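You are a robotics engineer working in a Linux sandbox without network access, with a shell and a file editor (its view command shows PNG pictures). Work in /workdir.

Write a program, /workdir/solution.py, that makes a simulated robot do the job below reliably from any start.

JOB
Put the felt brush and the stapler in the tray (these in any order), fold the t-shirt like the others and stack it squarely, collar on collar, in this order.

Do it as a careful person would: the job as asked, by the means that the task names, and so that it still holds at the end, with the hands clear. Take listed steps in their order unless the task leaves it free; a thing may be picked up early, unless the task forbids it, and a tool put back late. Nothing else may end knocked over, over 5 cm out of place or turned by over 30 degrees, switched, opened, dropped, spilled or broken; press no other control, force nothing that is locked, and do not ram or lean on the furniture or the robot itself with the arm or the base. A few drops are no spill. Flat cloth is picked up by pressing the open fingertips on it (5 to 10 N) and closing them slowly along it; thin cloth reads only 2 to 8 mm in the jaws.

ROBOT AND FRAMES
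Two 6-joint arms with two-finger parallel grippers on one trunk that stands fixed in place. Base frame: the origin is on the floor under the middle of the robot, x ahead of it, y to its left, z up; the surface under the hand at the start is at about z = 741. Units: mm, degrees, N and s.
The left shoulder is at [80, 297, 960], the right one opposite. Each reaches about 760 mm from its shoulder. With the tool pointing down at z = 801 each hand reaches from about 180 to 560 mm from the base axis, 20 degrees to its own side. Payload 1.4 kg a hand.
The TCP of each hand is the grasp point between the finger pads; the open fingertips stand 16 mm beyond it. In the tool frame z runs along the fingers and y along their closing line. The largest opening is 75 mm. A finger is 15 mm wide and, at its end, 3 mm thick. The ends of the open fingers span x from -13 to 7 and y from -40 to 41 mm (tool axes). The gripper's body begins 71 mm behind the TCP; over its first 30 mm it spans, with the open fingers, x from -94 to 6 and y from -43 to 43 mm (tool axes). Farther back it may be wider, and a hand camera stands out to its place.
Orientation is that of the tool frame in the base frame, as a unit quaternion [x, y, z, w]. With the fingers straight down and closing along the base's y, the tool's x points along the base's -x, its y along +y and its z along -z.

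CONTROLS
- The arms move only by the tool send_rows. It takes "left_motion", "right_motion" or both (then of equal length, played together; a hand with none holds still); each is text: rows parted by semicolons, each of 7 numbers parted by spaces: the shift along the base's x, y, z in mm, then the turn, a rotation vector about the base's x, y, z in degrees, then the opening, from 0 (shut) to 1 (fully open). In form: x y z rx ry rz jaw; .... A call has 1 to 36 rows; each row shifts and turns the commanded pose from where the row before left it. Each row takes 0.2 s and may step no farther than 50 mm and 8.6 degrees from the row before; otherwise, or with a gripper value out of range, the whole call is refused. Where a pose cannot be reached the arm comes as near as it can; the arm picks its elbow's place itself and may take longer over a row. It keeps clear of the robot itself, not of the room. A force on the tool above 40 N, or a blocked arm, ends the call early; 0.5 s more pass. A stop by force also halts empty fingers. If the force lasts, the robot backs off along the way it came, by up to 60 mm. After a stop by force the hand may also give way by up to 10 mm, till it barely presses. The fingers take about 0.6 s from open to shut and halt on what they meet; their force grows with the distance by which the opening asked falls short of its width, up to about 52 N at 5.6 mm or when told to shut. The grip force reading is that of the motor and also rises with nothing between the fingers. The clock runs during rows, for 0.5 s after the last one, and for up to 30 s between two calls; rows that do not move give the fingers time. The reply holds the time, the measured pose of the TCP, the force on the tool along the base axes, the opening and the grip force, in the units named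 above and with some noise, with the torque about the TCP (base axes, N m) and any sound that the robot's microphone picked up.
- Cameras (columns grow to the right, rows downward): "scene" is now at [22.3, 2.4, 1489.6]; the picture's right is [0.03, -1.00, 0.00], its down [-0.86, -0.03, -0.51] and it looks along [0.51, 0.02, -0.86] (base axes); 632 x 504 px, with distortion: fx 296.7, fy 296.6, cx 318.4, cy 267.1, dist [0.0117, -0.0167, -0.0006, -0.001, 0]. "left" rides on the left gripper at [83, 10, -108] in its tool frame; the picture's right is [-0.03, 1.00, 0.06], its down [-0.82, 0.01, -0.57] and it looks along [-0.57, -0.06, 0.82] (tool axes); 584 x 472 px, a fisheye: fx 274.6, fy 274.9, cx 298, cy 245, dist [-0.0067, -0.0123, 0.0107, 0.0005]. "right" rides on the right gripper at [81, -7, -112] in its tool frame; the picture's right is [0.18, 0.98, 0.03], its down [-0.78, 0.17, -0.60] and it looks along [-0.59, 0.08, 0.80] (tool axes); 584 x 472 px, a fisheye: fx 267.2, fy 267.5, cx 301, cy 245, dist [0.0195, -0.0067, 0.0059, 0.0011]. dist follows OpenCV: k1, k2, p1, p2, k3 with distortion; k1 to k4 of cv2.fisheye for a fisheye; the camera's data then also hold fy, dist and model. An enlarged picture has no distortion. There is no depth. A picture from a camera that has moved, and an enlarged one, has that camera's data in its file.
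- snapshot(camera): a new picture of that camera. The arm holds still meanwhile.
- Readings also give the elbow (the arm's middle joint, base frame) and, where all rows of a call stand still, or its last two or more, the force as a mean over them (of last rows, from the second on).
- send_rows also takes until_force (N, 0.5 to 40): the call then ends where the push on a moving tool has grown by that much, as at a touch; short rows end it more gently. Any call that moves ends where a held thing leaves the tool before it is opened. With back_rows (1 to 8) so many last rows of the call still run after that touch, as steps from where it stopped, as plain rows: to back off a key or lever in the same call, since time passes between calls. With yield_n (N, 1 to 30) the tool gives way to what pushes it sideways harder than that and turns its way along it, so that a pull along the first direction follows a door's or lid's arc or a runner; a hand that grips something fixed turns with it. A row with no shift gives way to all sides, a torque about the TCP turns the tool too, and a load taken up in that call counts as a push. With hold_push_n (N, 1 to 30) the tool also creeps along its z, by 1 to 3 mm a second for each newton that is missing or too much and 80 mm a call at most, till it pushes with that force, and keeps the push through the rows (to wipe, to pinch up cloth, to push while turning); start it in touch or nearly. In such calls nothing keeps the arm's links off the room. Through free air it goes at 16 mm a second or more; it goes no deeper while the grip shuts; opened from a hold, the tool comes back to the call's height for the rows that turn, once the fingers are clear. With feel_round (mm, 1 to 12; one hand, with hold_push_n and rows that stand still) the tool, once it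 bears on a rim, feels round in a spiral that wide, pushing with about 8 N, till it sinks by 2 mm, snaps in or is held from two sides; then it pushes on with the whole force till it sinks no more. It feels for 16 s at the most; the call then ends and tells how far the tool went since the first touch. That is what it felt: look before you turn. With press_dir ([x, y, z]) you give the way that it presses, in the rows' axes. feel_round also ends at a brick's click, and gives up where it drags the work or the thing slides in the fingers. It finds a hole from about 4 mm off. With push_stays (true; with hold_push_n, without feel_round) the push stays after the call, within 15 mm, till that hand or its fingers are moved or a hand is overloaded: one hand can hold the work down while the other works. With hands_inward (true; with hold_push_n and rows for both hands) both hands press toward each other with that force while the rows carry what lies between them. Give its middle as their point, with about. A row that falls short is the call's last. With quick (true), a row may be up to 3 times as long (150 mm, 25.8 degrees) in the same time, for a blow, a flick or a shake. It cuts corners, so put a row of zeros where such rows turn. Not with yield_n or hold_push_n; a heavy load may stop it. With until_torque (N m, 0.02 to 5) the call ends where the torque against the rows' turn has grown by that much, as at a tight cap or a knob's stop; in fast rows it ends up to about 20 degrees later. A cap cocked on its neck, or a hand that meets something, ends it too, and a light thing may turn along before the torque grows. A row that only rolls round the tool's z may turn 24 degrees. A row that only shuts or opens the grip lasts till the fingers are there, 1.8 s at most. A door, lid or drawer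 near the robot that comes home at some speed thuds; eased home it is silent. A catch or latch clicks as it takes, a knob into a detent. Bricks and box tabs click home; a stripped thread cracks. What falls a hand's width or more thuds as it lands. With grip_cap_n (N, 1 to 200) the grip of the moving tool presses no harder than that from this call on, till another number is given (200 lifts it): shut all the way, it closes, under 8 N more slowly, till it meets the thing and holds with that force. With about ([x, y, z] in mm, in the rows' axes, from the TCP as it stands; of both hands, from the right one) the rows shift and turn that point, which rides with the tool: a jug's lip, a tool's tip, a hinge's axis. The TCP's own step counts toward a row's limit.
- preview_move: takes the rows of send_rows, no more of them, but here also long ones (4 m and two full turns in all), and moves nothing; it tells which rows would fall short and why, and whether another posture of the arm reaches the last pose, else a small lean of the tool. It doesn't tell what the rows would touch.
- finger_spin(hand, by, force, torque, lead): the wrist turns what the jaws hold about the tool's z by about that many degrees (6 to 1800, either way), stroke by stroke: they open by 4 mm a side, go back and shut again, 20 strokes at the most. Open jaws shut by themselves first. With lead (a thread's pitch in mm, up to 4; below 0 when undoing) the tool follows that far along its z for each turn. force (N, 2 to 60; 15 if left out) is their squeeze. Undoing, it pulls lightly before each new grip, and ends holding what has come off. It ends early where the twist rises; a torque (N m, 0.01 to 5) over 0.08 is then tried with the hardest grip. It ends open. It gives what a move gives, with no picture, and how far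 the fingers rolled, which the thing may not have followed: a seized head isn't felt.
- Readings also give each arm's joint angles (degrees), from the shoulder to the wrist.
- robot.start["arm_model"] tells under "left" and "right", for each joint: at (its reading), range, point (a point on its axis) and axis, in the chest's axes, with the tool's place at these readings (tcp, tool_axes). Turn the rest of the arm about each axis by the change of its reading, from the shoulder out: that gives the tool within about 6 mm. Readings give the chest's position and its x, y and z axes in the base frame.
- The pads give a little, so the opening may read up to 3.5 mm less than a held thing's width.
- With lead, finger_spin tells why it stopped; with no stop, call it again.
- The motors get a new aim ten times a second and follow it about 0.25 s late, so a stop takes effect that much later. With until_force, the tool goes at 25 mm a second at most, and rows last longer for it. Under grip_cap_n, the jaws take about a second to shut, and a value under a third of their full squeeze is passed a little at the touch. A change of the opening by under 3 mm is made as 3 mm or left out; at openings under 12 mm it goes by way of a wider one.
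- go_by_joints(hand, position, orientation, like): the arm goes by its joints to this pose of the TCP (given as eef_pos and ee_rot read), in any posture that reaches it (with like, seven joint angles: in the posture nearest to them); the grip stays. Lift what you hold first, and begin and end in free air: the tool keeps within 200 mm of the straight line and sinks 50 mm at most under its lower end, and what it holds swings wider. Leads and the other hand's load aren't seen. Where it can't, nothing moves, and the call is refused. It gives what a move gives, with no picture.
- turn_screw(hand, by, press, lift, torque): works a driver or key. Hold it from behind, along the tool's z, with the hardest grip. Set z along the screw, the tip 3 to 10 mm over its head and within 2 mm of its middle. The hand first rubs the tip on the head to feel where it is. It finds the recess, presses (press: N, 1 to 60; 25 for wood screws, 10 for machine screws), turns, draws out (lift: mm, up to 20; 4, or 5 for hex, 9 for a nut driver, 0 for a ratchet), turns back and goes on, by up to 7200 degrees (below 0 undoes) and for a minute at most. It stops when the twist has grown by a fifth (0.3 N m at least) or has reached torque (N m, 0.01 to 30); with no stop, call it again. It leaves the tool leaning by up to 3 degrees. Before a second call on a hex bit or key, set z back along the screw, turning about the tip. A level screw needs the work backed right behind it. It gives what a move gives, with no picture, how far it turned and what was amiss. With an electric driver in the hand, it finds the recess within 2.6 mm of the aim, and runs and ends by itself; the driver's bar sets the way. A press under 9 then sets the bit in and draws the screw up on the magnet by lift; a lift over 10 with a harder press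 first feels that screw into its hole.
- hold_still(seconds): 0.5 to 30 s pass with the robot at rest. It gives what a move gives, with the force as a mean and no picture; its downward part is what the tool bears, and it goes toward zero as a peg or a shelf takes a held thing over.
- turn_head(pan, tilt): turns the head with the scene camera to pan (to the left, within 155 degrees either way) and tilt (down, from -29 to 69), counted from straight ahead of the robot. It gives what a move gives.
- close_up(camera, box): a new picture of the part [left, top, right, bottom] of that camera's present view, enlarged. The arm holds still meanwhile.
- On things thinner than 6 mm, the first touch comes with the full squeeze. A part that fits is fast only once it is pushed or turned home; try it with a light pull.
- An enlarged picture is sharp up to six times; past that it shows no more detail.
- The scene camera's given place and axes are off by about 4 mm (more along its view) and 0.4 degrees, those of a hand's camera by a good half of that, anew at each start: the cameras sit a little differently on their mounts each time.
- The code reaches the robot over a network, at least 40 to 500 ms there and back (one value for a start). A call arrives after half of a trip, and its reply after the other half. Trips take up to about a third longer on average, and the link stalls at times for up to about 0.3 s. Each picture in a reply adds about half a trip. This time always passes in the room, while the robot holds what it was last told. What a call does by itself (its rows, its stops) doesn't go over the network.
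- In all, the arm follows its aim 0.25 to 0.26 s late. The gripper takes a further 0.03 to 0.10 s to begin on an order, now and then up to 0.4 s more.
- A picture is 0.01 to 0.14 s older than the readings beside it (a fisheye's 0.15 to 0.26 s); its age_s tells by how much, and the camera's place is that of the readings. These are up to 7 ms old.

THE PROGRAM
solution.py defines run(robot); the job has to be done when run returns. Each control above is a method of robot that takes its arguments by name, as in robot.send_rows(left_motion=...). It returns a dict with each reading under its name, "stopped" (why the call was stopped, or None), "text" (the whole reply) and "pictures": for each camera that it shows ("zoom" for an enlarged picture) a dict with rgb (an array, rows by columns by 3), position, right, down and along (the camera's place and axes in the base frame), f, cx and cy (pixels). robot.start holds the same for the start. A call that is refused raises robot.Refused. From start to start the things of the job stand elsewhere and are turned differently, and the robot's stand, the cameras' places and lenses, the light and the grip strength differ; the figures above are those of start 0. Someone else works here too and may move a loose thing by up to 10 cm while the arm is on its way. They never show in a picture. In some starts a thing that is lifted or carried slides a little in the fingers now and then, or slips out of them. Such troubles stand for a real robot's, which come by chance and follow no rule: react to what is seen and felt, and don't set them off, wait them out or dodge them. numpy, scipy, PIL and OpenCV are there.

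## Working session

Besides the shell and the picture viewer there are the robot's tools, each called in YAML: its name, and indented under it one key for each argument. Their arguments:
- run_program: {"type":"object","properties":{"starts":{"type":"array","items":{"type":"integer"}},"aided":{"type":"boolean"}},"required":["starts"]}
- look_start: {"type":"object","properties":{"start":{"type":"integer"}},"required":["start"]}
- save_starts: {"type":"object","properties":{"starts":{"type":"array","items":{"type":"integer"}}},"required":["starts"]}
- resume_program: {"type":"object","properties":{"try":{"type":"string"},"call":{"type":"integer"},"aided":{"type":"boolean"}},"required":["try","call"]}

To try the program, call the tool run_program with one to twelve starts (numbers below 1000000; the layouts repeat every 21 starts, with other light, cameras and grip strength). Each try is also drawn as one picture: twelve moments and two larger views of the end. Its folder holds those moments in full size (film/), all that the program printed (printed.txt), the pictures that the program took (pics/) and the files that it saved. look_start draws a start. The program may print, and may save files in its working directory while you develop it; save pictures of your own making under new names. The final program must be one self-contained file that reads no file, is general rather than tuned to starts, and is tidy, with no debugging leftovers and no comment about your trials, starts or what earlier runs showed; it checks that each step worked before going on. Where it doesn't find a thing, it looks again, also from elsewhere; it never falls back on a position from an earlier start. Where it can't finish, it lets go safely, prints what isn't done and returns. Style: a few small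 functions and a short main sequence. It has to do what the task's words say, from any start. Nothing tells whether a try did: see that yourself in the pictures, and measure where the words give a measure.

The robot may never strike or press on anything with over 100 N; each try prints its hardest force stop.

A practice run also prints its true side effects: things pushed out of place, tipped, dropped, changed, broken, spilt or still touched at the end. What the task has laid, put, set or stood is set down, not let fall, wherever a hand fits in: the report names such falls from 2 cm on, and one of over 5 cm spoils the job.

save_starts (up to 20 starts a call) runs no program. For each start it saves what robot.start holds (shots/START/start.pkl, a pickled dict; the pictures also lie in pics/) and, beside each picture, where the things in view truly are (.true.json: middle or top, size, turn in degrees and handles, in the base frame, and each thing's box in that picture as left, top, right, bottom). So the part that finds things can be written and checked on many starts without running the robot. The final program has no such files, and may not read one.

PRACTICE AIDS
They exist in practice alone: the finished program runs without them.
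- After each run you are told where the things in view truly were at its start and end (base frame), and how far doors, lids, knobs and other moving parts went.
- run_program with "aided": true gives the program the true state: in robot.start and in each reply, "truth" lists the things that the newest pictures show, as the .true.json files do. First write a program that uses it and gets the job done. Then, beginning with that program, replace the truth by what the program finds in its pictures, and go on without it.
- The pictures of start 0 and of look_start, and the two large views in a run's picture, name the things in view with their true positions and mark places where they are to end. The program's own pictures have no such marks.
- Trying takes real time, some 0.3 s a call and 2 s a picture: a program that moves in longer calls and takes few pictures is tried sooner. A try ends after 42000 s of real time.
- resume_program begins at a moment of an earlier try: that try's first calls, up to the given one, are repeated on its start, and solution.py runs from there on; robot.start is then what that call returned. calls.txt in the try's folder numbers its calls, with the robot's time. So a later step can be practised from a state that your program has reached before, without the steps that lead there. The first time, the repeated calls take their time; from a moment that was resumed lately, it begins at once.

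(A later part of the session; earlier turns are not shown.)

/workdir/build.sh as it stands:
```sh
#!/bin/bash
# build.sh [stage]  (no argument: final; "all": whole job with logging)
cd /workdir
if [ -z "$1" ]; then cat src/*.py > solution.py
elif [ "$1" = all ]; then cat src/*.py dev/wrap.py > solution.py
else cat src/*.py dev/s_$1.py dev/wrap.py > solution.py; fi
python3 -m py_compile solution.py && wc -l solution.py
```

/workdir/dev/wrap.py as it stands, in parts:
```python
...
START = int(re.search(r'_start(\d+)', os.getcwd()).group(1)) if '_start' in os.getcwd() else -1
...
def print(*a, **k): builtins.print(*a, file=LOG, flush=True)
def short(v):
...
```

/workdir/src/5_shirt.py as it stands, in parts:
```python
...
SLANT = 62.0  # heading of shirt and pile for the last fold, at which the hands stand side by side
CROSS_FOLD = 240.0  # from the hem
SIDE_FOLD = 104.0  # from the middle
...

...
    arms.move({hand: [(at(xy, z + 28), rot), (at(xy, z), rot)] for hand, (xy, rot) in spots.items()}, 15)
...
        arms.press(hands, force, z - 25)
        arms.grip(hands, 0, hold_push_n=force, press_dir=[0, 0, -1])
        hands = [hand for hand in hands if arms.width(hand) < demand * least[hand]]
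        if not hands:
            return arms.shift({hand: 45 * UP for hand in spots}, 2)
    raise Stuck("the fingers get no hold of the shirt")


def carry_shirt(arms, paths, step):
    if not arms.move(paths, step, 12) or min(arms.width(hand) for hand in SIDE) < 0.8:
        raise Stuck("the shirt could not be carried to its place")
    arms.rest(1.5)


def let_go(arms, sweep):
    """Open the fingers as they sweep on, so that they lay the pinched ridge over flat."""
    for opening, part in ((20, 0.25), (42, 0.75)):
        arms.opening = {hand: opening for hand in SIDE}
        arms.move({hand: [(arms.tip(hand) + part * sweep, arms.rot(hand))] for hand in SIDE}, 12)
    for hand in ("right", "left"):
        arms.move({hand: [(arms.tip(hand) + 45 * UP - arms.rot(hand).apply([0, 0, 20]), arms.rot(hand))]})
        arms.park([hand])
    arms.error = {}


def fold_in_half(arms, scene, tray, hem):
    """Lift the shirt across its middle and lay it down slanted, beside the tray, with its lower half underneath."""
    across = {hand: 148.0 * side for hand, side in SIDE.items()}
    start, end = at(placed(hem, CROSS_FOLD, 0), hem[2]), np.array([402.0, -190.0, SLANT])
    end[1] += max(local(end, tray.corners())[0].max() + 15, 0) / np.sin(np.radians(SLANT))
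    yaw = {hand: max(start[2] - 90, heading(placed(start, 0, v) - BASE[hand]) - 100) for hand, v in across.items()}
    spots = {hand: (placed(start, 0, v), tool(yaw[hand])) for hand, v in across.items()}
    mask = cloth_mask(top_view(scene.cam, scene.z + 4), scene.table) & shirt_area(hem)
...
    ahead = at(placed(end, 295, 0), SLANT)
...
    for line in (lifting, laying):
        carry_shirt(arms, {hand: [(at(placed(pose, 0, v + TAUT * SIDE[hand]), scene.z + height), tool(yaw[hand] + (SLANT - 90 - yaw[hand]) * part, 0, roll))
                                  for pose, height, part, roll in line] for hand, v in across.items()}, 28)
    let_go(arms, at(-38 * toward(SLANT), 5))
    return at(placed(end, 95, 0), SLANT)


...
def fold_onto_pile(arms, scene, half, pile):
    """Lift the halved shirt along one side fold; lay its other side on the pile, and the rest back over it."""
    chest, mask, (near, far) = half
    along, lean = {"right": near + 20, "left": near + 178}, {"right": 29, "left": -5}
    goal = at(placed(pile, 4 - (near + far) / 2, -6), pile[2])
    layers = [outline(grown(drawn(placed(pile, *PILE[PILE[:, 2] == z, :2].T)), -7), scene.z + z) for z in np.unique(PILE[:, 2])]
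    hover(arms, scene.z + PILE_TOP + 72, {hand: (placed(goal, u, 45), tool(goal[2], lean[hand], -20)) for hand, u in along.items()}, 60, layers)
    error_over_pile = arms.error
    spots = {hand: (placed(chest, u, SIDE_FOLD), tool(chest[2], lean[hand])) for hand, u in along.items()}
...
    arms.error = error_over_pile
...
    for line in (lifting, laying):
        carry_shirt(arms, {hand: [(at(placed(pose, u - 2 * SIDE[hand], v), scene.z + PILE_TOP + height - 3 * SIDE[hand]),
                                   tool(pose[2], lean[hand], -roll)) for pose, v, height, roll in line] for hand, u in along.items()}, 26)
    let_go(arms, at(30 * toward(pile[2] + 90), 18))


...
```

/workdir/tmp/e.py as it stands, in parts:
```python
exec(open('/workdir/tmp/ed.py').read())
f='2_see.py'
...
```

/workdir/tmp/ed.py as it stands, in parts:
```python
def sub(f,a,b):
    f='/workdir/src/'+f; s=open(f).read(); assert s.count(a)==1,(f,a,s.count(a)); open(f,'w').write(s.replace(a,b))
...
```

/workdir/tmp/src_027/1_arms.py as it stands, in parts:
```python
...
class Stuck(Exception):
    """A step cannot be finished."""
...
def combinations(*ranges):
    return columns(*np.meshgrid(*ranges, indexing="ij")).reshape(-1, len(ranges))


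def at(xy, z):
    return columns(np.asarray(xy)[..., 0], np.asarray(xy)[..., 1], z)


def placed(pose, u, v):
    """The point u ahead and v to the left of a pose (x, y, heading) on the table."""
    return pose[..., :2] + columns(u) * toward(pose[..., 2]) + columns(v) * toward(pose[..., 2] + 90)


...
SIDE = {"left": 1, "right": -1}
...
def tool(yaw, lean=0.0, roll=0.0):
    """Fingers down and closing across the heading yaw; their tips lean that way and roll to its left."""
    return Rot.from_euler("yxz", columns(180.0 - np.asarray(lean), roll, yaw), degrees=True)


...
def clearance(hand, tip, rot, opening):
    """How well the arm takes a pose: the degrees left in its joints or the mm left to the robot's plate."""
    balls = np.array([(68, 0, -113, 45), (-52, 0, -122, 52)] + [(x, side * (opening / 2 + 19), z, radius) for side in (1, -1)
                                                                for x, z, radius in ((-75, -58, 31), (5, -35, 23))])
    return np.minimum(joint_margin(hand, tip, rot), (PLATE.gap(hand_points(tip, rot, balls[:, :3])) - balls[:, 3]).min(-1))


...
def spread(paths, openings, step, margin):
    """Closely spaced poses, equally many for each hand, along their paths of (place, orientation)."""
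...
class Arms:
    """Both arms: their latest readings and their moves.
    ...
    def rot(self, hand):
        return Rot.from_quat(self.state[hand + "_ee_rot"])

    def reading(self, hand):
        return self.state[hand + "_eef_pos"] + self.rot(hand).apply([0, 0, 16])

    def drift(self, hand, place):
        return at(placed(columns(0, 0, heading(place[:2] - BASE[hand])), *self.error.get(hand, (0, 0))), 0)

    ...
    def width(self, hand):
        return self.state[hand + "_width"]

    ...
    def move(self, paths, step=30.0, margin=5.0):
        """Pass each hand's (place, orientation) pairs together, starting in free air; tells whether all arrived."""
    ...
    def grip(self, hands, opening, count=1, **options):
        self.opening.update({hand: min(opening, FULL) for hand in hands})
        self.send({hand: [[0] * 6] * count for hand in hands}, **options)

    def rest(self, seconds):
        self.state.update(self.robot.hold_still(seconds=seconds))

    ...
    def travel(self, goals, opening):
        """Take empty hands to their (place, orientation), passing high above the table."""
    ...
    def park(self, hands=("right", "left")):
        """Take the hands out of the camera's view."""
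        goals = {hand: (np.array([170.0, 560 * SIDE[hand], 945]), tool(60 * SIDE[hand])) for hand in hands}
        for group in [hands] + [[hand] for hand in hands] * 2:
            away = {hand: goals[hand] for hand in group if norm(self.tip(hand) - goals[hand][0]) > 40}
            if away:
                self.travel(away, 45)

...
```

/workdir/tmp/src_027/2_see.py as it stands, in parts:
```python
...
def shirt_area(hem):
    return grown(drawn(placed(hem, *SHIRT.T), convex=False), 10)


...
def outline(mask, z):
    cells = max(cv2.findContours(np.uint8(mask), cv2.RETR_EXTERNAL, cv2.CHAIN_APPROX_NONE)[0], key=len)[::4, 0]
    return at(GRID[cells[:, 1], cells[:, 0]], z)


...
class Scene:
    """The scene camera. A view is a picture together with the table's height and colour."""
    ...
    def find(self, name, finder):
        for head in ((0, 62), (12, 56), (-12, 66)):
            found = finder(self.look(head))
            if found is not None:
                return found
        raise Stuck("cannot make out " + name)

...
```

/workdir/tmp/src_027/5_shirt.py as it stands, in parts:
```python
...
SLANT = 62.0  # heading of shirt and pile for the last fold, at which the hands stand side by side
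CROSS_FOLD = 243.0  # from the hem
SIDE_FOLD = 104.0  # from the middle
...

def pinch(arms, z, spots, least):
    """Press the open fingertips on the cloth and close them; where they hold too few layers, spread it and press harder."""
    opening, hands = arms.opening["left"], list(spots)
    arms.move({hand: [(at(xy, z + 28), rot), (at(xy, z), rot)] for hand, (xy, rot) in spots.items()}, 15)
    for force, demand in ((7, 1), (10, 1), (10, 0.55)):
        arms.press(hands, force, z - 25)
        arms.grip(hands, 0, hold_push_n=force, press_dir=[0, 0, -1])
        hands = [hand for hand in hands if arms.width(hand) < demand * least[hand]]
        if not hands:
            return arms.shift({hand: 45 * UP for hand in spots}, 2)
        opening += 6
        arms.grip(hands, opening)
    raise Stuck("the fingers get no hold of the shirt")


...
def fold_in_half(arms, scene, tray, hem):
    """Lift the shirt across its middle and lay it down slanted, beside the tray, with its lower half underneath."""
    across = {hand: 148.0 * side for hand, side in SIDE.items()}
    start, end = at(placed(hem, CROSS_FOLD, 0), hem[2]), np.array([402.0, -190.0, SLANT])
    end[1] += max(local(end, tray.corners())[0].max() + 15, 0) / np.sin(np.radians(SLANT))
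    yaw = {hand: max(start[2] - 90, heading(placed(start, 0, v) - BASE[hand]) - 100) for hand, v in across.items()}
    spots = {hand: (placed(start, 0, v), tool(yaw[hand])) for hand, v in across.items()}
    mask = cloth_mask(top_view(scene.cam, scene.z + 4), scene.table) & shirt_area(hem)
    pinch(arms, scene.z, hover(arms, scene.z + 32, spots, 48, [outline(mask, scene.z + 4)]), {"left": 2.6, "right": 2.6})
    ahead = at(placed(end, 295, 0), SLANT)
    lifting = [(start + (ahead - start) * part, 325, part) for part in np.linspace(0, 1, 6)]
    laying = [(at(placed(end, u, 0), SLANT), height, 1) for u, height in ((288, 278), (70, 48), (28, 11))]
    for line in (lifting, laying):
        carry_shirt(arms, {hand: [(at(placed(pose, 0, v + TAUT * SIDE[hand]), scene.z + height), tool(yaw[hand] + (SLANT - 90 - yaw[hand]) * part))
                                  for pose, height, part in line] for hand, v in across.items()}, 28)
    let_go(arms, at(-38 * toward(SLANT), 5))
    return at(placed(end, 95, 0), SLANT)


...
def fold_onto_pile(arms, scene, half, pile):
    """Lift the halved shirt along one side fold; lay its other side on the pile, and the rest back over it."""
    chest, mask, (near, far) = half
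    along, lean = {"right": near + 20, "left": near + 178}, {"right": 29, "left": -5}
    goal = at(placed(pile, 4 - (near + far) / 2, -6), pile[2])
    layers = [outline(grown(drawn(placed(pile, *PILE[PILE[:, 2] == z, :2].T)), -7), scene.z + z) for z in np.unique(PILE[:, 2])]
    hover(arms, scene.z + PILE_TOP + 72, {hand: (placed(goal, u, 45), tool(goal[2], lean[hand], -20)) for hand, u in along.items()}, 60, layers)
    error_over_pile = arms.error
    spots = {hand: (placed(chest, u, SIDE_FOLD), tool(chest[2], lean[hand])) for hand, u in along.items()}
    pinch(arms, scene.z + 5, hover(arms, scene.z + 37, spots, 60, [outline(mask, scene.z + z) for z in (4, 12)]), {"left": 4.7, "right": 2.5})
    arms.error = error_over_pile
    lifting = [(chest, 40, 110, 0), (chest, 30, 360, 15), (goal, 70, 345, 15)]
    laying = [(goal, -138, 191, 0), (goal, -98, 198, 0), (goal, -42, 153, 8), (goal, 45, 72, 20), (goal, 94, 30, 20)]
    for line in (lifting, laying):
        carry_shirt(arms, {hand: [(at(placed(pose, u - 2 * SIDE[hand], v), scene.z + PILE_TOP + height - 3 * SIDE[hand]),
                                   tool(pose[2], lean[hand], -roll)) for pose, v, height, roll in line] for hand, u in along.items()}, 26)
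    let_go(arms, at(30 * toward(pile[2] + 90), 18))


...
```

```bash
cd /workdir && python3 - <<'E'
exec(open('/workdir/tmp/ed.py').read())
f='5_shirt.py'
sub(f,'''def pinch(arms, z, spots, least):
    """Press the open fingertips on the cloth and close them; where they hold too few layers, spread it and press harder."""
    opening, hands = arms.opening["left"], list(spots)
    arms.move({hand: [(at(xy, z + 28), rot), (at(xy, z), rot)] for hand, (xy, rot) in spots.items()}, 15)
    for force, demand in ((7, 1), (10, 1), (10, 0.55)):
        arms.press''','''def pinch(arms, z, spots, opening, least):
    """Spread the fingertips on the cloth, press and close them; where they hold too few layers, press harder."""
    hands = list(spots)
    arms.move({hand: [(at(xy, z + 28), rot), (at(xy, z), rot)] for hand, (xy, rot) in spots.items()}, 15)
    for wider, force, demand in ((0, 7, 1), (6, 10, 1), (12, 10, 0.55)):
        arms.grip(hands, opening + wider)
        arms.press''')
sub(f,'''        opening += 6
        arms.grip(hands, opening)
''','')
sub(f,'''    pinch(arms, scene.z, hover(arms, scene.z + 32, spots, 48, [outline(mask, scene.z + 4)]), {"left": 2.6, "right": 2.6})''',
'''    spots = hover(arms, scene.z + 32, spots, 16, [outline(mask, scene.z + 4)])
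    pinch(arms, scene.z + 3, spots, 48, {"left": 2.6, "right": 2.6})''')
sub(f,'''    lifting = [(start + (ahead - start) * part, 325, part) for part in np.linspace(0, 1, 6)]
    laying = [(at(placed(end, u, 0), SLANT), height, 1) for u, height in ((288, 278), (70, 48), (28, 11))]
''','''    lifting = [(start + (ahead - start) * part, 315, part, 40 + 32 * part) for part in np.linspace(0, 1, 6)]
    laying = [(at(placed(end, u, 0), SLANT), height, 1, roll)
              for u, height, roll in ((302, 240, 70), (170, 100, 46), (80, 34, 28), (26, 12, 14))]
''')
sub(f,'''tool(yaw[hand] + (SLANT - 90 - yaw[hand]) * part))
                                  for pose, height, part in line]''','''tool(yaw[hand] + (SLANT - 90 - yaw[hand]) * part, 0, roll))
                                  for pose, height, part, roll in line]''')
sub(f,'''    pinch(arms, scene.z + 5, hover(arms, scene.z + 37, spots, 60, [outline(mask, scene.z + z) for z in (4, 12)]), {"left": 4.7, "right": 2.5})''',
'''    spots = hover(arms, scene.z + 37, spots, 60, [outline(mask, scene.z + z) for z in (4, 12)])
    pinch(arms, scene.z + 5, spots, 60, {"left": 4.7, "right": 2.5})''')
sub(f,'''    lifting = [(chest, 40, 110, 0), (chest, 30, 360, 15), (goal, 70, 345, 15)]
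    laying = [(goal, -138, 191, 0), (goal, -98, 198, 0), (goal, -42, 153, 8), (goal, 45, 72, 20), (goal, 94, 30, 20)]''',
'''    lifting = [(chest, 40, 110, 10), (chest, 30, 360, 45), (goal, 80, 345, 55)]
    laying = [(goal, -128, 191, 42), (goal, -88, 198, 40), (goal, -36, 153, 28), (goal, 45, 72, 20), (goal, 94, 30, 20)]''')
sub(f,'CROSS_FOLD = 243.0','CROSS_FOLD = 240.0')
E
cat > dev/s_dry.py <<'E'


def stage(robot):
    global pinch, hover, _carry
    arms, scene = Arms(robot), Scene(robot)
    arms.park()
    tray, hem, stack = scene.find("x", find_layout)
    scene.z += 50
    def hover(arms, z, spots, opening, outlines):
        arms.travel({hand: (at(xy, z), rot) for hand, (xy, rot) in spots.items()}, 3); return spots
    def pinch(*a): pass
    def _carry(arms, paths, step): print('MOVED', arms.move(paths, step, 12))
    fold_in_half(arms, scene, tray, hem)
    scene.z -= 35
    P = {0: [420, 251, 77.5], 1: [388, 235, 70], 2: [445, 270, 84]}[START % 3]
    fold_onto_pile(arms, scene, (np.array([452, -100, 60.]), shirt_area(hem), (-90, 153)), np.array(P, float))
E
./build.sh all && python3 dev/smoke.py 027_start274 | tail -3; ./build.sh dry
```

```text
1050 solution.py
< fetch_pile None cpu2.5
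< fold_onto_pile None cpu0.7
< return_pile None cpu2.5
1066 solution.py
```

run_program:
  starts: [218,198,346]
  aided: true

```text
start 218: the program ran to its end; ended at 90 s after 35 calls; force stops 0; side effects: none; picture: runs/028_start218/film.png
truly, at the start (base frame, mm): felt brush middle [531.0, -222.0, 750.0], turned 85.0 degrees; tray top [312.0, -240.0, 737.0], turned 85.0 degrees; stapler middle [680.0, 580.0, 748.0], turned -128.0 degrees; t-shirt middle [465.0, 131.0, 735.0], its own corners (two of the hem, then the upper outer ends) [[222.0, 334.0, 734.0], [193.0, -29.0, 735.0], [574.0, -146.0, 734.0], [568.0, 283.0, 761.0]], the middle of its top edge [686.0, 119.0, 734.0], 100% lying open; folded t-shirt middle [355.0, 572.0, 763.0], turned -95.0 degrees; folded t-shirt middle [364.0, 572.0, 742.0], turned -98.0 degrees; tray middle [312.0, -240.0, 746.0], turned -95.0 degrees
truly, at the end (base frame, mm): felt brush middle [531.0, -222.0, 750.0], turned 85.0 degrees; tray top [312.0, -240.0, 737.0], turned 85.0 degrees; stapler middle [680.0, 580.0, 748.0], turned -128.0 degrees; t-shirt middle [465.0, 131.0, 735.0], its own corners (two of the hem, then the upper outer ends) [[222.0, 334.0, 734.0], [193.0, -29.0, 735.0], [574.0, -146.0, 734.0], [568.0, 283.0, 761.0]], the middle of its top edge [686.0, 119.0, 734.0], 100% lying open; folded t-shirt middle [355.0, 572.0, 763.0], turned -95.0 degrees; folded t-shirt middle [364.0, 572.0, 742.0], turned -98.0 degrees; tray middle [312.0, -240.0, 746.0], turned -95.0 degrees
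truly, parts that move: stapler arm turns from 0 (shut) to 9 (open) degrees: -0 at the start, -0 to -0 on the way, -0 at the end

start 198: the program ran to its end; ended at 87 s after 35 calls; force stops 0; side effects: none; picture: runs/028_start198/film.png
truly, at the start (base frame, mm): felt brush middle [551.0, -324.0, 749.0], turned 50.0 degrees; tray top [355.0, -290.0, 738.0], turned 86.0 degrees; stapler middle [675.0, 454.0, 749.0], turned 138.0 degrees; t-shirt middle [469.0, 120.0, 736.0], its own corners (two of the hem, then the upper outer ends) [[210.0, 284.0, 735.0], [220.0, -76.0, 736.0], [500.0, 38.0, 752.0], [592.0, 387.0, 734.0]], the middle of its top edge [696.0, 117.0, 735.0], 95% lying open; folded t-shirt middle [398.0, 513.0, 764.0], turned -70.0 degrees; folded t-shirt middle [406.0, 526.0, 744.0], turned -73.0 degrees; tray middle [355.0, -290.0, 748.0], turned -94.0 degrees
truly, at the end (base frame, mm): felt brush middle [551.0, -324.0, 749.0], turned 50.0 degrees; tray top [355.0, -290.0, 738.0], turned 86.0 degrees; stapler middle [675.0, 454.0, 749.0], turned 138.0 degrees; t-shirt middle [469.0, 120.0, 736.0], its own corners (two of the hem, then the upper outer ends) [[210.0, 284.0, 735.0], [220.0, -76.0, 736.0], [500.0, 38.0, 752.0], [592.0, 387.0, 734.0]], the middle of its top edge [696.0, 117.0, 735.0], 95% lying open; folded t-shirt middle [398.0, 513.0, 764.0], turned -70.0 degrees; folded t-shirt middle [406.0, 526.0, 744.0], turned -73.0 degrees; tray middle [355.0, -290.0, 748.0], turned -94.0 degrees
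truly, parts that move: stapler arm turns from 0 (shut) to 9 (open) degrees: -0 at the start, -0 to -0 on the way, -0 at the end

start 346: the program ran to its end; ended at 82 s after 37 calls; force stops 0; side effects: none; picture: runs/028_start346/film.png
truly, at the start (base frame, mm): felt brush middle [543.0, -346.0, 757.0], turned 172.0 degrees; tray top [339.0, -413.0, 745.0], turned 88.0 degrees; stapler middle [739.0, 298.0, 756.0], turned -154.0 degrees; t-shirt middle [489.0, -9.0, 742.0], its own corners (two of the hem, then the upper outer ends) [[236.0, 182.0, 741.0], [223.0, -182.0, 743.0], [606.0, -288.0, 742.0], [625.0, 261.0, 742.0]], the middle of its top edge [713.0, -17.0, 741.0], 100% lying open; tray middle [339.0, -413.0, 755.0], turned -92.0 degrees; folded t-shirt middle [414.0, 384.0, 771.0], turned -87.0 degrees; folded t-shirt middle [427.0, 391.0, 750.0], turned -90.0 degrees
truly, at the end (base frame, mm): felt brush middle [543.0, -346.0, 757.0], turned 172.0 degrees; tray top [339.0, -413.0, 745.0], turned 88.0 degrees; stapler middle [739.0, 298.0, 756.0], turned -154.0 degrees; t-shirt middle [489.0, -9.0, 742.0], its own corners (two of the hem, then the upper outer ends) [[236.0, 182.0, 741.0], [223.0, -182.0, 743.0], [606.0, -288.0, 742.0], [625.0, 261.0, 742.0]], the middle of its top edge [713.0, -17.0, 741.0], 100% lying open; tray middle [339.0, -413.0, 755.0], turned -92.0 degrees; folded t-shirt middle [414.0, 384.0, 771.0], turned -87.0 degrees; folded t-shirt middle [427.0, 391.0, 750.0], turned -90.0 degrees
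truly, parts that move: stapler arm turns from 0 (shut) to 9 (open) degrees: -0 at the start, -0 to -0 on the way, -0 at the end
```

```bash
cd /workdir && grep -h -B2 "^MOVED" runs/028*/log.txt | grep -v "^--\|snaps\|< pinch" | cut -c1-260
```

```text
  #5 t19.0 r14 send_ | l n26 [398 184 1103] R(11,55,64) F[-1  2 -1] w4.1 | r n26 [670 2.5 1105] R(32,64,79) F[12  3  2] w4.1 left hand : row 25 (row 25: joint 4 at its end (1 is at the shoulder); short by 12.0 mm and 8.0 degrees)
  #6 t19.9 r15 send_ | l n1 [398 184 1103] R(12,55,64) F[0 1 0] w4.1 | r n1 [682 11.3 1104] R(67,99,76) F[-13  -4  -1] w4.1 left hand : row 1 (row 1: joint 4 at its end (1 is at the shoulder); short by 23.0 mm and 8.0 degrees)
MOVED True
  #10 t23.5 r18 send_ | l n16 [403 179 1084] R(25,69,58) F[ 0  1 -1] w4.1 | r n16 [685 13.9 1047] R(62,93,76) F[ 0 -1  0] w4.1 left hand : row 1 (row 1: joint 4 at its end (1 is at the shoulder); short by 38.0 mm and 8.0 degrees)
  #11 t24.4 r19 send_ | l n15 [403 179 1083] R(25,68,58) F[0 0 2] w4.1 | r n15 [687 18.0 1026] R(56,86,77) F[-6 -1  0] w4.1 left hand : row 1 (row 1: joint 4 at its end (1 is at the shoulder); short by 47.0 mm and 8.0 degrees)
MOVED False
  #25 t58.9 r44 send_ | l n14 [408 28.2 793] R(60,-5,0) F[ 7 -3 -1] w4.1 | r n14 [329 -105 795] R(60,30,-0) F[-2 -1  2] w4.1 
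  #26 t65.7 r49 send_ | l n30 [360 323 1140] R(78,-5,-55) F[ 1 -1  1] w4.1 | r n30 [328 169 1146] R(67,42,-56) F[0 6 4] w4.1 
MOVED True
  #28 t71.5 r53 send_ | l n23 [346 326 824] R(78,-5,-20) F[ 5  1 -1] w4.1 | r n23 [311 176 830] R(78,29,-20) F[1 4 0] w4.1 
MOVED True
  #5 t19.4 r14 send_ | l n26 [400 204 1103] R(3,44,67) F[0 1 0] w4.1 | r n26 [667 26.5 1103] R(37,70,79) F[-11  -2  -3] w4.1 left hand : row 25 (row 25: joint 4 at its end (1 is at the shoulder); short by 7.0 mm and 4.0 degrees)
  #6 t20.4 r15 send_ | l n1 [401 202 1102] R(5,46,67) F[ 0 -2  2] w4.1 | r n1 [683 35.5 1104] R(72,104,76) F[-12  -4  -1] w4.1 left hand : row 1 (row 1: joint 4 at its end (1 is at the shoulder); short by 20.0 mm and 8.0 degrees)
MOVED True
  #12 t26.3 r20 send_ | l n14 [402 194 1050] R(26,65,58) F[ 3 -2  2] w4.1 | r n14 [677 27.7 999] R(47,77,77) F[13  4 -2] w4.1 left hand : row 1 (row 1: joint 4 at its end (1 is at the shoulder); short by 25.0 mm and 4.0 degrees)
  #13 t29.8 r23 send_ | l n13 [271 -50.2 802] R(-30,-4,16) F[-4  9  0] w4.1 | r n13 [556 -204 811] R(-28,0,14) F[-2  1 -2] w4.1 
MOVED True
  #25 t61.2 r46 send_ | l n14 [407 28.4 794] R(60,-5,-0) F[ 6 -2 -1] w4.1 | r n14 [329 -108 796] R(60,29,-0) F[-1  0  1] w1.9 
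  #26 t68.0 r50 send_ | l n30 [376 335 1138] R(84,-5,-55) F[-1 -3 -2] w4.1 | r n30 [359 179 1146] R(78,37,-56) F[3 6 4] w1.9 
MOVED True
  #28 t74.0 r55 send_ | l n24 [364 339 825] R(84,-5,-20) F[3 0 0] w4.1 | r n24 [348 185 825] R(85,28,-20) F[3 4 1] w1.9 
MOVED True
  #5 t17.8 r14 send_ | l n26 [405 153 1102] R(17,63,57) F[ 2  1 -1] w4.0 | r n26 [670 -25.0 1106] R(12,46,79) F[10  1  2] w4.0 left hand : row 25 (row 25: joint 4 at its end (1 is at the shoulder); short by 6.0 mm and 9.0 degrees)
  #6 t18.6 r15 send_ | l n1 [405 155 1101] R(18,64,57) F[ 0  3 -2] w4.0 | r n1 [684 -2.6 1102] R(53,86,77) F[-14  -3  -3] w4.0 left hand : row 1 (row 1: joint 4 at its end (1 is at the shoulder); short by 12.0 mm and 8.0 degrees)
MOVED True
  #12 t23.1 r19 send_ | l n15 [408 156 1075] R(28,73,51) F[1 0 0] w4.0 | r n15 [684 1.9 1030] R(46,76,78) F[-13  -2   0] w4.0 left hand : row 1 (row 1: joint 4 at its end (1 is at the shoulder); short by 41.0 mm and 8.0 degrees)
  #13 t24.2 r20 send_ | l n14 [403 154 1051] R(29,73,47) F[ 1 -1  1] w4.0 | r n14 [677 -12.1 1001] R(7,37,76) F[14  2  0] w4.0 left hand : row 1 (row 1: joint 4 at its end (1 is at the shoulder); short by 24.0 mm and 4.0 degrees)
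MOVED False
  #27 t56.1 r44 send_ | l n15 [408 28.6 792] R(60,-5,-0) F[1 0 1] w4.0 | r n15 [327 -107 794] R(60,29,0) F[ 2  2 -1] w4.0 
  #28 t62.7 r48 send_ | l n30 [335 316 1138] R(70,-5,-54) F[ 0 -2 -2] w4.0 | r n30 [286 167 1146] R(51,52,-54) F[  0 -10  -7] w4.0 
MOVED True
  #30 t68.3 r53 send_ | l n24 [327 319 828] R(70,-5,-20) F[4 2 0] w4.0 | r n24 [272 176 834] R(71,26,-20) F[ 0 -4  1] w4.0 
MOVED True
```

```bash
cd /workdir && python3 - <<'E'
exec(open('/workdir/tmp/ed.py').read())
f='5_shirt.py'
s=open('src/'+f).read()
a=s.index('def carry_shirt'); b=s.index('def let_go')
s=s[:a]+'''def untwisted(hand, tip, yaw, lean, roll):
    """The nearest orientation within easy reach; a roll round the fold disturbs the cloth less than a lean along it."""
    twist, extra = combinations(np.arange(-10, 46, 2), np.arange(-36, 37, 2)).T
    trials = tool(yaw, lean + twist, roll + extra)
    return trials[int(np.argmax(np.minimum(clearance(hand, tip, trials, 0), 13) - 0.1 * np.hypot(twist, 0.6 * extra)))]


def carry_shirt(arms, paths, step):
    """Take each hand through its (place, yaw, lean, roll) and let the cloth come to rest."""
    paths = {hand: [(p, untwisted(hand, p - arms.drift(hand, p), *angles)) for p, *angles in path] for hand, path in paths.items()}
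    if not arms.move(paths, step) or min(arms.width(hand) for hand in SIDE) < 0.8:
        raise Stuck("the shirt could not be carried to its place")
    arms.rest(1.5)


'''+s[b:]
open('src/'+f,'w').write(s)
sub(f,'315, part, 40 + 32 * part)','315, part, 45)')
sub(f,'((302, 240, 70), (170, 100, 46), (80, 34, 28), (26, 12, 14))','((302, 240, 45), (170, 100, 35), (80, 34, 24), (26, 12, 14))')
sub(f,'tool(yaw[hand] + (SLANT - 90 - yaw[hand]) * part, 0, roll))','yaw[hand] + (SLANT - 90 - yaw[hand]) * part, 0, roll)')
sub(f,'tool(pose[2], lean[hand], -roll)) for pose','pose[2], lean[hand], -roll) for pose')
E
python3 - <<'E'
s=open('/workdir/dev/s_dry.py').read()
s=s.replace("    def _carry(arms, paths, step): print('MOVED', arms.move(paths, step, 12))\n","""    def _carry(arms, paths, step):
        paths = {hand: [(p, untwisted(hand, p - arms.drift(hand, p), *angles)) for p, *angles in path] for hand, path in paths.items()}
        for hand, poses in spread({h: [(arms.reading(h), arms.rot(h))] + p for h, p in paths.items()}, arms.opening, step, 5).items():
            print('POSES', hand[0], *[short(r)[1:] for p, r in poses[1::2]])
        print('MOVED', arms.move(paths, step))
""").replace('scene.z += 50','scene.z += 30').replace('scene.z -= 35','scene.z -= 20')
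open('/workdir/dev/s_dry.py','w').write(s)
E
cat dev/smoke.py | head -60; ./build.sh dry
```

```text
"""smoke.py RUN: runs solution.py on ideal kinematics with the pictures of an earlier run (crash test only)."""
import sys, os, pickle, re, numpy as np
from scipy.spatial.transform import Rotation as Rot
d='/workdir/runs/'+sys.argv[1]; L=open(d+'/log.txt').read().split('\n')
Q={k:[int(l.split()[0][1:]) for l in L if k in l] for k in ('snaps scene','close scene','snaps left','snaps right')}
class Fake:
    class Refused(Exception): pass
    def __init__(s):
        s.start = pickle.load(open('/workdir/shots/0/start.pkl', 'rb')); s.st = dict(s.start, text='', stopped=None); s.n=0; s.last={}
    def pic(s, key, name):
        n=next((n for n in Q[key] if n>s.last.get(key,0)),Q[key][-1]); s.last[key]=s.n=n
        return dict(s.st, pictures={name: pickle.load(open(d+'/cam%03d.pkl'%n,'rb'))})
    def turn_head(s, **k): return dict(s.st)
    hold_still=turn_head
    def snapshot(s, camera): return s.pic('snaps '+camera, camera)
    def close_up(s, camera, box): return s.pic('close '+camera, 'zoom')
    def send_rows(s, left_motion=None, right_motion=None, **k):
        cloth=s.n>=int([l for l in L[:next(i for i,l in enumerate(L) if l.startswith('> fold_in'))] if 'snaps' in l][-1].split()[0][1:])
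        for h, m in (('left', left_motion), ('right', right_motion)):
            if not m: continue
            R = np.array([[float(v) for v in r.split()] for r in m.split(';')])
            assert len(R) <= 36 and np.linalg.norm(R[:, :3], axis=1).max() <= 50 and np.linalg.norm(R[:, 3:6], axis=1).max() <= 8.6 and 0<=R[:,6].min() and R[:,6].max()<=1
            q = Rot.from_quat(s.st[h + '_ee_rot'])
            for r in R: q = Rot.from_rotvec(r[3:6], degrees=True) * q
            s.st[h + '_ee_rot'] = q.as_quat(); s.st[h + '_eef_pos'] = s.st[h + '_eef_pos'] + R[:, :3].sum(0); s.st[h + '_width'] = max(6 if cloth else 38, R[-1, 6] * 75)
            s.st[h+'_force']=np.array([0,0,k.get('hold_push_n',0)])
            if 'hold_push_n' in k: s.st[h + '_eef_pos'][2]=Z+16
        s.st['t'] += .2 * len(R) + .7
        return dict(s.st)
Z=float(re.findall(r'\d+',next(l for l in L if l.startswith('> pinch')))[0])
os.makedirs('/tmp/smoke_start'+sys.argv[1].split('start')[1],exist_ok=True); os.chdir('/tmp/smoke_start'+sys.argv[1].split('start')[1])
G={}; exec(compile(open('/workdir/solution.py').read(),'/workdir/solution.py','exec'),G); G['run'](Fake())
if os.path.exists('log.txt'): print(*[l[:90] for l in open('log.txt').read().split('\n') if re.match(r'< (fold_|return|fetch)|Not done|\w*Error',l)],sep='\n')
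1079 solution.py
```

run_program:
  starts: [218,346]
  aided: true

```text
start 218: the program ran to its end; ended at 84 s after 27 calls; force stops 0; side effects: none; picture: runs/029_start218/film.png
truly, at the start (base frame, mm): felt brush middle [531.0, -222.0, 750.0], turned 85.0 degrees; tray top [312.0, -240.0, 737.0], turned 85.0 degrees; stapler middle [680.0, 580.0, 748.0], turned -128.0 degrees; t-shirt middle [465.0, 131.0, 735.0], its own corners (two of the hem, then the upper outer ends) [[222.0, 334.0, 734.0], [193.0, -29.0, 735.0], [574.0, -146.0, 734.0], [568.0, 283.0, 761.0]], the middle of its top edge [686.0, 119.0, 734.0], 100% lying open; folded t-shirt middle [355.0, 572.0, 763.0], turned -95.0 degrees; folded t-shirt middle [364.0, 572.0, 742.0], turned -98.0 degrees; tray middle [312.0, -240.0, 746.0], turned -95.0 degrees
truly, at the end (base frame, mm): felt brush middle [530.0, -224.0, 750.0], turned 84.0 degrees; tray top [312.0, -240.0, 737.0], turned 85.0 degrees; stapler middle [680.0, 580.0, 748.0], turned -128.0 degrees; t-shirt middle [465.0, 131.0, 735.0], its own corners (two of the hem, then the upper outer ends) [[222.0, 334.0, 734.0], [193.0, -29.0, 735.0], [574.0, -146.0, 734.0], [568.0, 283.0, 761.0]], the middle of its top edge [686.0, 119.0, 734.0], 100% lying open; folded t-shirt middle [355.0, 572.0, 763.0], turned -95.0 degrees; folded t-shirt middle [364.0, 572.0, 742.0], turned -98.0 degrees; tray middle [312.0, -240.0, 746.0], turned -95.0 degrees
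truly, parts that move: stapler arm turns from 0 (shut) to 9 (open) degrees: -0 at the start, -0 to -0 on the way, -0 at the end

start 346: the program ran to its end; ended at 77 s after 28 calls; force stops 0; side effects: none; picture: runs/029_start346/film.png
truly, at the start (base frame, mm): felt brush middle [543.0, -346.0, 757.0], turned 172.0 degrees; tray top [339.0, -413.0, 745.0], turned 88.0 degrees; stapler middle [739.0, 298.0, 756.0], turned -154.0 degrees; t-shirt middle [489.0, -9.0, 742.0], its own corners (two of the hem, then the upper outer ends) [[236.0, 182.0, 741.0], [223.0, -182.0, 743.0], [606.0, -288.0, 742.0], [625.0, 261.0, 742.0]], the middle of its top edge [713.0, -17.0, 741.0], 100% lying open; tray middle [339.0, -413.0, 755.0], turned -92.0 degrees; folded t-shirt middle [414.0, 384.0, 771.0], turned -87.0 degrees; folded t-shirt middle [427.0, 391.0, 750.0], turned -90.0 degrees
truly, at the end (base frame, mm): felt brush middle [543.0, -346.0, 757.0], turned 172.0 degrees; tray top [339.0, -413.0, 745.0], turned 88.0 degrees; stapler middle [739.0, 298.0, 756.0], turned -154.0 degrees; t-shirt middle [489.0, -9.0, 742.0], its own corners (two of the hem, then the upper outer ends) [[236.0, 182.0, 741.0], [223.0, -182.0, 743.0], [606.0, -288.0, 742.0], [625.0, 261.0, 742.0]], the middle of its top edge [713.0, -17.0, 741.0], 100% lying open; tray middle [339.0, -413.0, 755.0], turned -92.0 degrees; folded t-shirt middle [414.0, 384.0, 771.0], turned -87.0 degrees; folded t-shirt middle [427.0, 391.0, 750.0], turned -90.0 degrees
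truly, parts that move: stapler arm turns from 0 (shut) to 9 (open) degrees: -0 at the start, -0 to -0 on the way, -0 at the end
```

```bash
cd /workdir && grep -h -B3 "^MOVED" runs/029*/log.txt | grep -v "^--\|snaps\|< pinch" | cut -c1-260
```

```text
POSES l (-93,0,8) (-93,0,16) (-94,0,25) (-94,0,33) (-94,0,41) (-89,0,45) (-81,0,45) (-72,0,45) (-63,0,45) (-54,0,45) (-41,6,53) (-33,15,56)
POSES r (-63,0,9) (-63,0,17) (-63,0,25) (-63,0,33) (-63,0,41) (-60,0,45) (-56,0,45) (-51,0,45) (-47,-0,48) (-42,0,55) (-35,6,67) (-32,10,76)
  #5 t19.6 r14 send_ | l n25 [398 184 1084] R(-29,19,57) F[-1  4 -2] w4.1 | r n25 [681 30.7 1084] R(-30,13,81) F[7 2 1] w4.1 
MOVED True
POSES l (-29,13,46) (-28,9,40) (-28,6,38) (-28,4,35) (-28,2,33) (-28,1,28) (-28,0,24) (-28,-3,15)
POSES r (-29,12,77) (-29,10,70) (-29,8,60) (-29,6,51) (-28,4,41) (-28,2,32) (-28,0,24) (-28,0,17)
  #7 t24.5 r18 send_ | l n17 [272 -51.9 785] R(-28,-4,10) F[-4  7  1] w4.1 | r n17 [554 -200 777] R(-28,-1,14) F[-8  0  1] w4.1 
MOVED True
POSES r (60,29,-4) (60,29,-8) (60,29,-13) (60,29,-20) (60,29,-28) (60,29,-35) (60,29,-42) (62,29,-46) (65,30,-48) (68,31,-50) (71,31,-52) (75,31,-54) (78,31,-56) (82,31,-58)
POSES l (60,-5,-4) (60,-5,-8) (60,-5,-13) (60,-5,-20) (60,-5,-28) (60,-5,-34) (60,-5,-41) (62,-5,-46) (65,-4,-47) (68,-4,-49) (71,-4,-50) (75,-4,-51) (78,-4,-53) (82,-5,-54)
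  #18 t61.7 r44 send_ | l n29 [376 335 1133] R(84,-5,-55) F[ 0 -2  0] w4.1 | r n29 [361 180 1139] R(83,32,-59) F[ -2 -11  -7] w4.1 
MOVED True
POSES r (83,32,-57) (84,32,-56) (84,32,-55) (84,33,-53) (84,33,-52) (84,31,-48) (84,31,-37) (84,31,-30) (84,30,-25) (84,29,-20) (84,29,-20)
POSES l (84,-5,-52) (84,-5,-50) (84,-5,-47) (84,-5,-45) (84,-5,-42) (84,-5,-40) (84,-5,-32) (84,-5,-26) (84,-5,-23) (84,-5,-20) (84,-5,-20)
  #20 t67.7 r48 send_ | l n23 [363 337 819] R(84,-5,-20) F[2 1 1] w4.1 | r n23 [347 184 821] R(85,28,-20) F[ 4  8 -1] w4.1 
MOVED True
POSES l (-92,-0,8) (-92,-0,16) (-92,-0,25) (-92,-0,33) (-92,-0,41) (-88,0,45) (-79,0,45) (-71,0,45) (-62,0,47) (-54,2,51) (-45,8,55) (-36,18,53) (-28,26,45)
POSES r (-80,-0,9) (-80,-0,17) (-80,-0,25) (-80,-0,33) (-80,-0,41) (-77,0,45) (-70,0,45) (-63,0,45) (-56,1,46) (-49,2,49) (-43,4,58) (-36,7,68) (-28,12,79)
  #5 t17.9 r13 send_ | l n26 [397 148 1084] R(-29,25,45) F[ 0  1 -2] w4.0 | r n26 [682 -10.6 1081] R(-30,10,78) F[-10  -3  -2] w4.0 
MOVED True
POSES l (-29,17,40) (-28,13,36) (-28,10,34) (-28,8,31) (-28,6,29) (-28,4,24) (-28,2,20) (-28,-1,11)
POSES r (-29,10,75) (-29,8,69) (-29,6,60) (-29,4,52) (-28,2,43) (-28,1,33) (-28,0,24) (-28,0,17)
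  #7 t22.3 r17 send_ | l n17 [271 -90.7 786] R(-27,-2,6) F[-1  3 -1] w4.0 | r n17 [558 -237 784] R(-28,-0,14) F[-10   0   0] w4.0 
MOVED True
POSES r (60,29,-4) (60,29,-8) (60,29,-13) (60,29,-20) (60,29,-28) (60,29,-35) (60,29,-42) (61,30,-46) (62,31,-49) (63,31,-51) (65,32,-54) (66,33,-57) (68,34,-59) (69,35,-62)
POSES l (60,-5,-4) (60,-5,-8) (60,-5,-13) (60,-5,-20) (60,-5,-28) (60,-5,-34) (60,-5,-41) (61,-5,-46) (62,-5,-47) (63,-5,-49) (65,-5,-50) (66,-5,-51) (68,-5,-53) (69,-5,-54)
  #19 t57.5 r43 send_ | l n29 [339 316 1131] R(70,-5,-55) F[ 1 -1  1] w4.0 | r n29 [283 171 1137] R(70,35,-62) F[  0 -10  -6] w4.0 
MOVED True
POSES r (70,34,-58) (70,32,-54) (70,31,-50) (70,30,-46) (70,29,-42) (70,29,-40) (70,29,-32) (70,29,-26) (70,29,-23) (70,29,-20) (70,30,-19)
POSES l (70,-5,-52) (70,-5,-50) (70,-5,-47) (70,-5,-45) (70,-5,-42) (70,-5,-40) (70,-5,-32) (70,-5,-26) (70,-5,-23) (70,-5,-20) (70,-5,-20)
  #21 t62.9 r48 send_ | l n23 [326 318 822] R(70,-5,-20) F[ 1 -1  0] w4.0 | r n23 [271 173 829] R(70,31,-19) F[2 3 1] w4.0 
MOVED True
```

```bash
cd /workdir && ./build.sh all && python3 dev/smoke.py 027_start274 | tail -3; cp -r src tmp/src_030
```

```text
1059 solution.py
< fetch_pile None cpu2.6
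< fold_onto_pile None cpu0.8
< return_pile None cpu2.7
```

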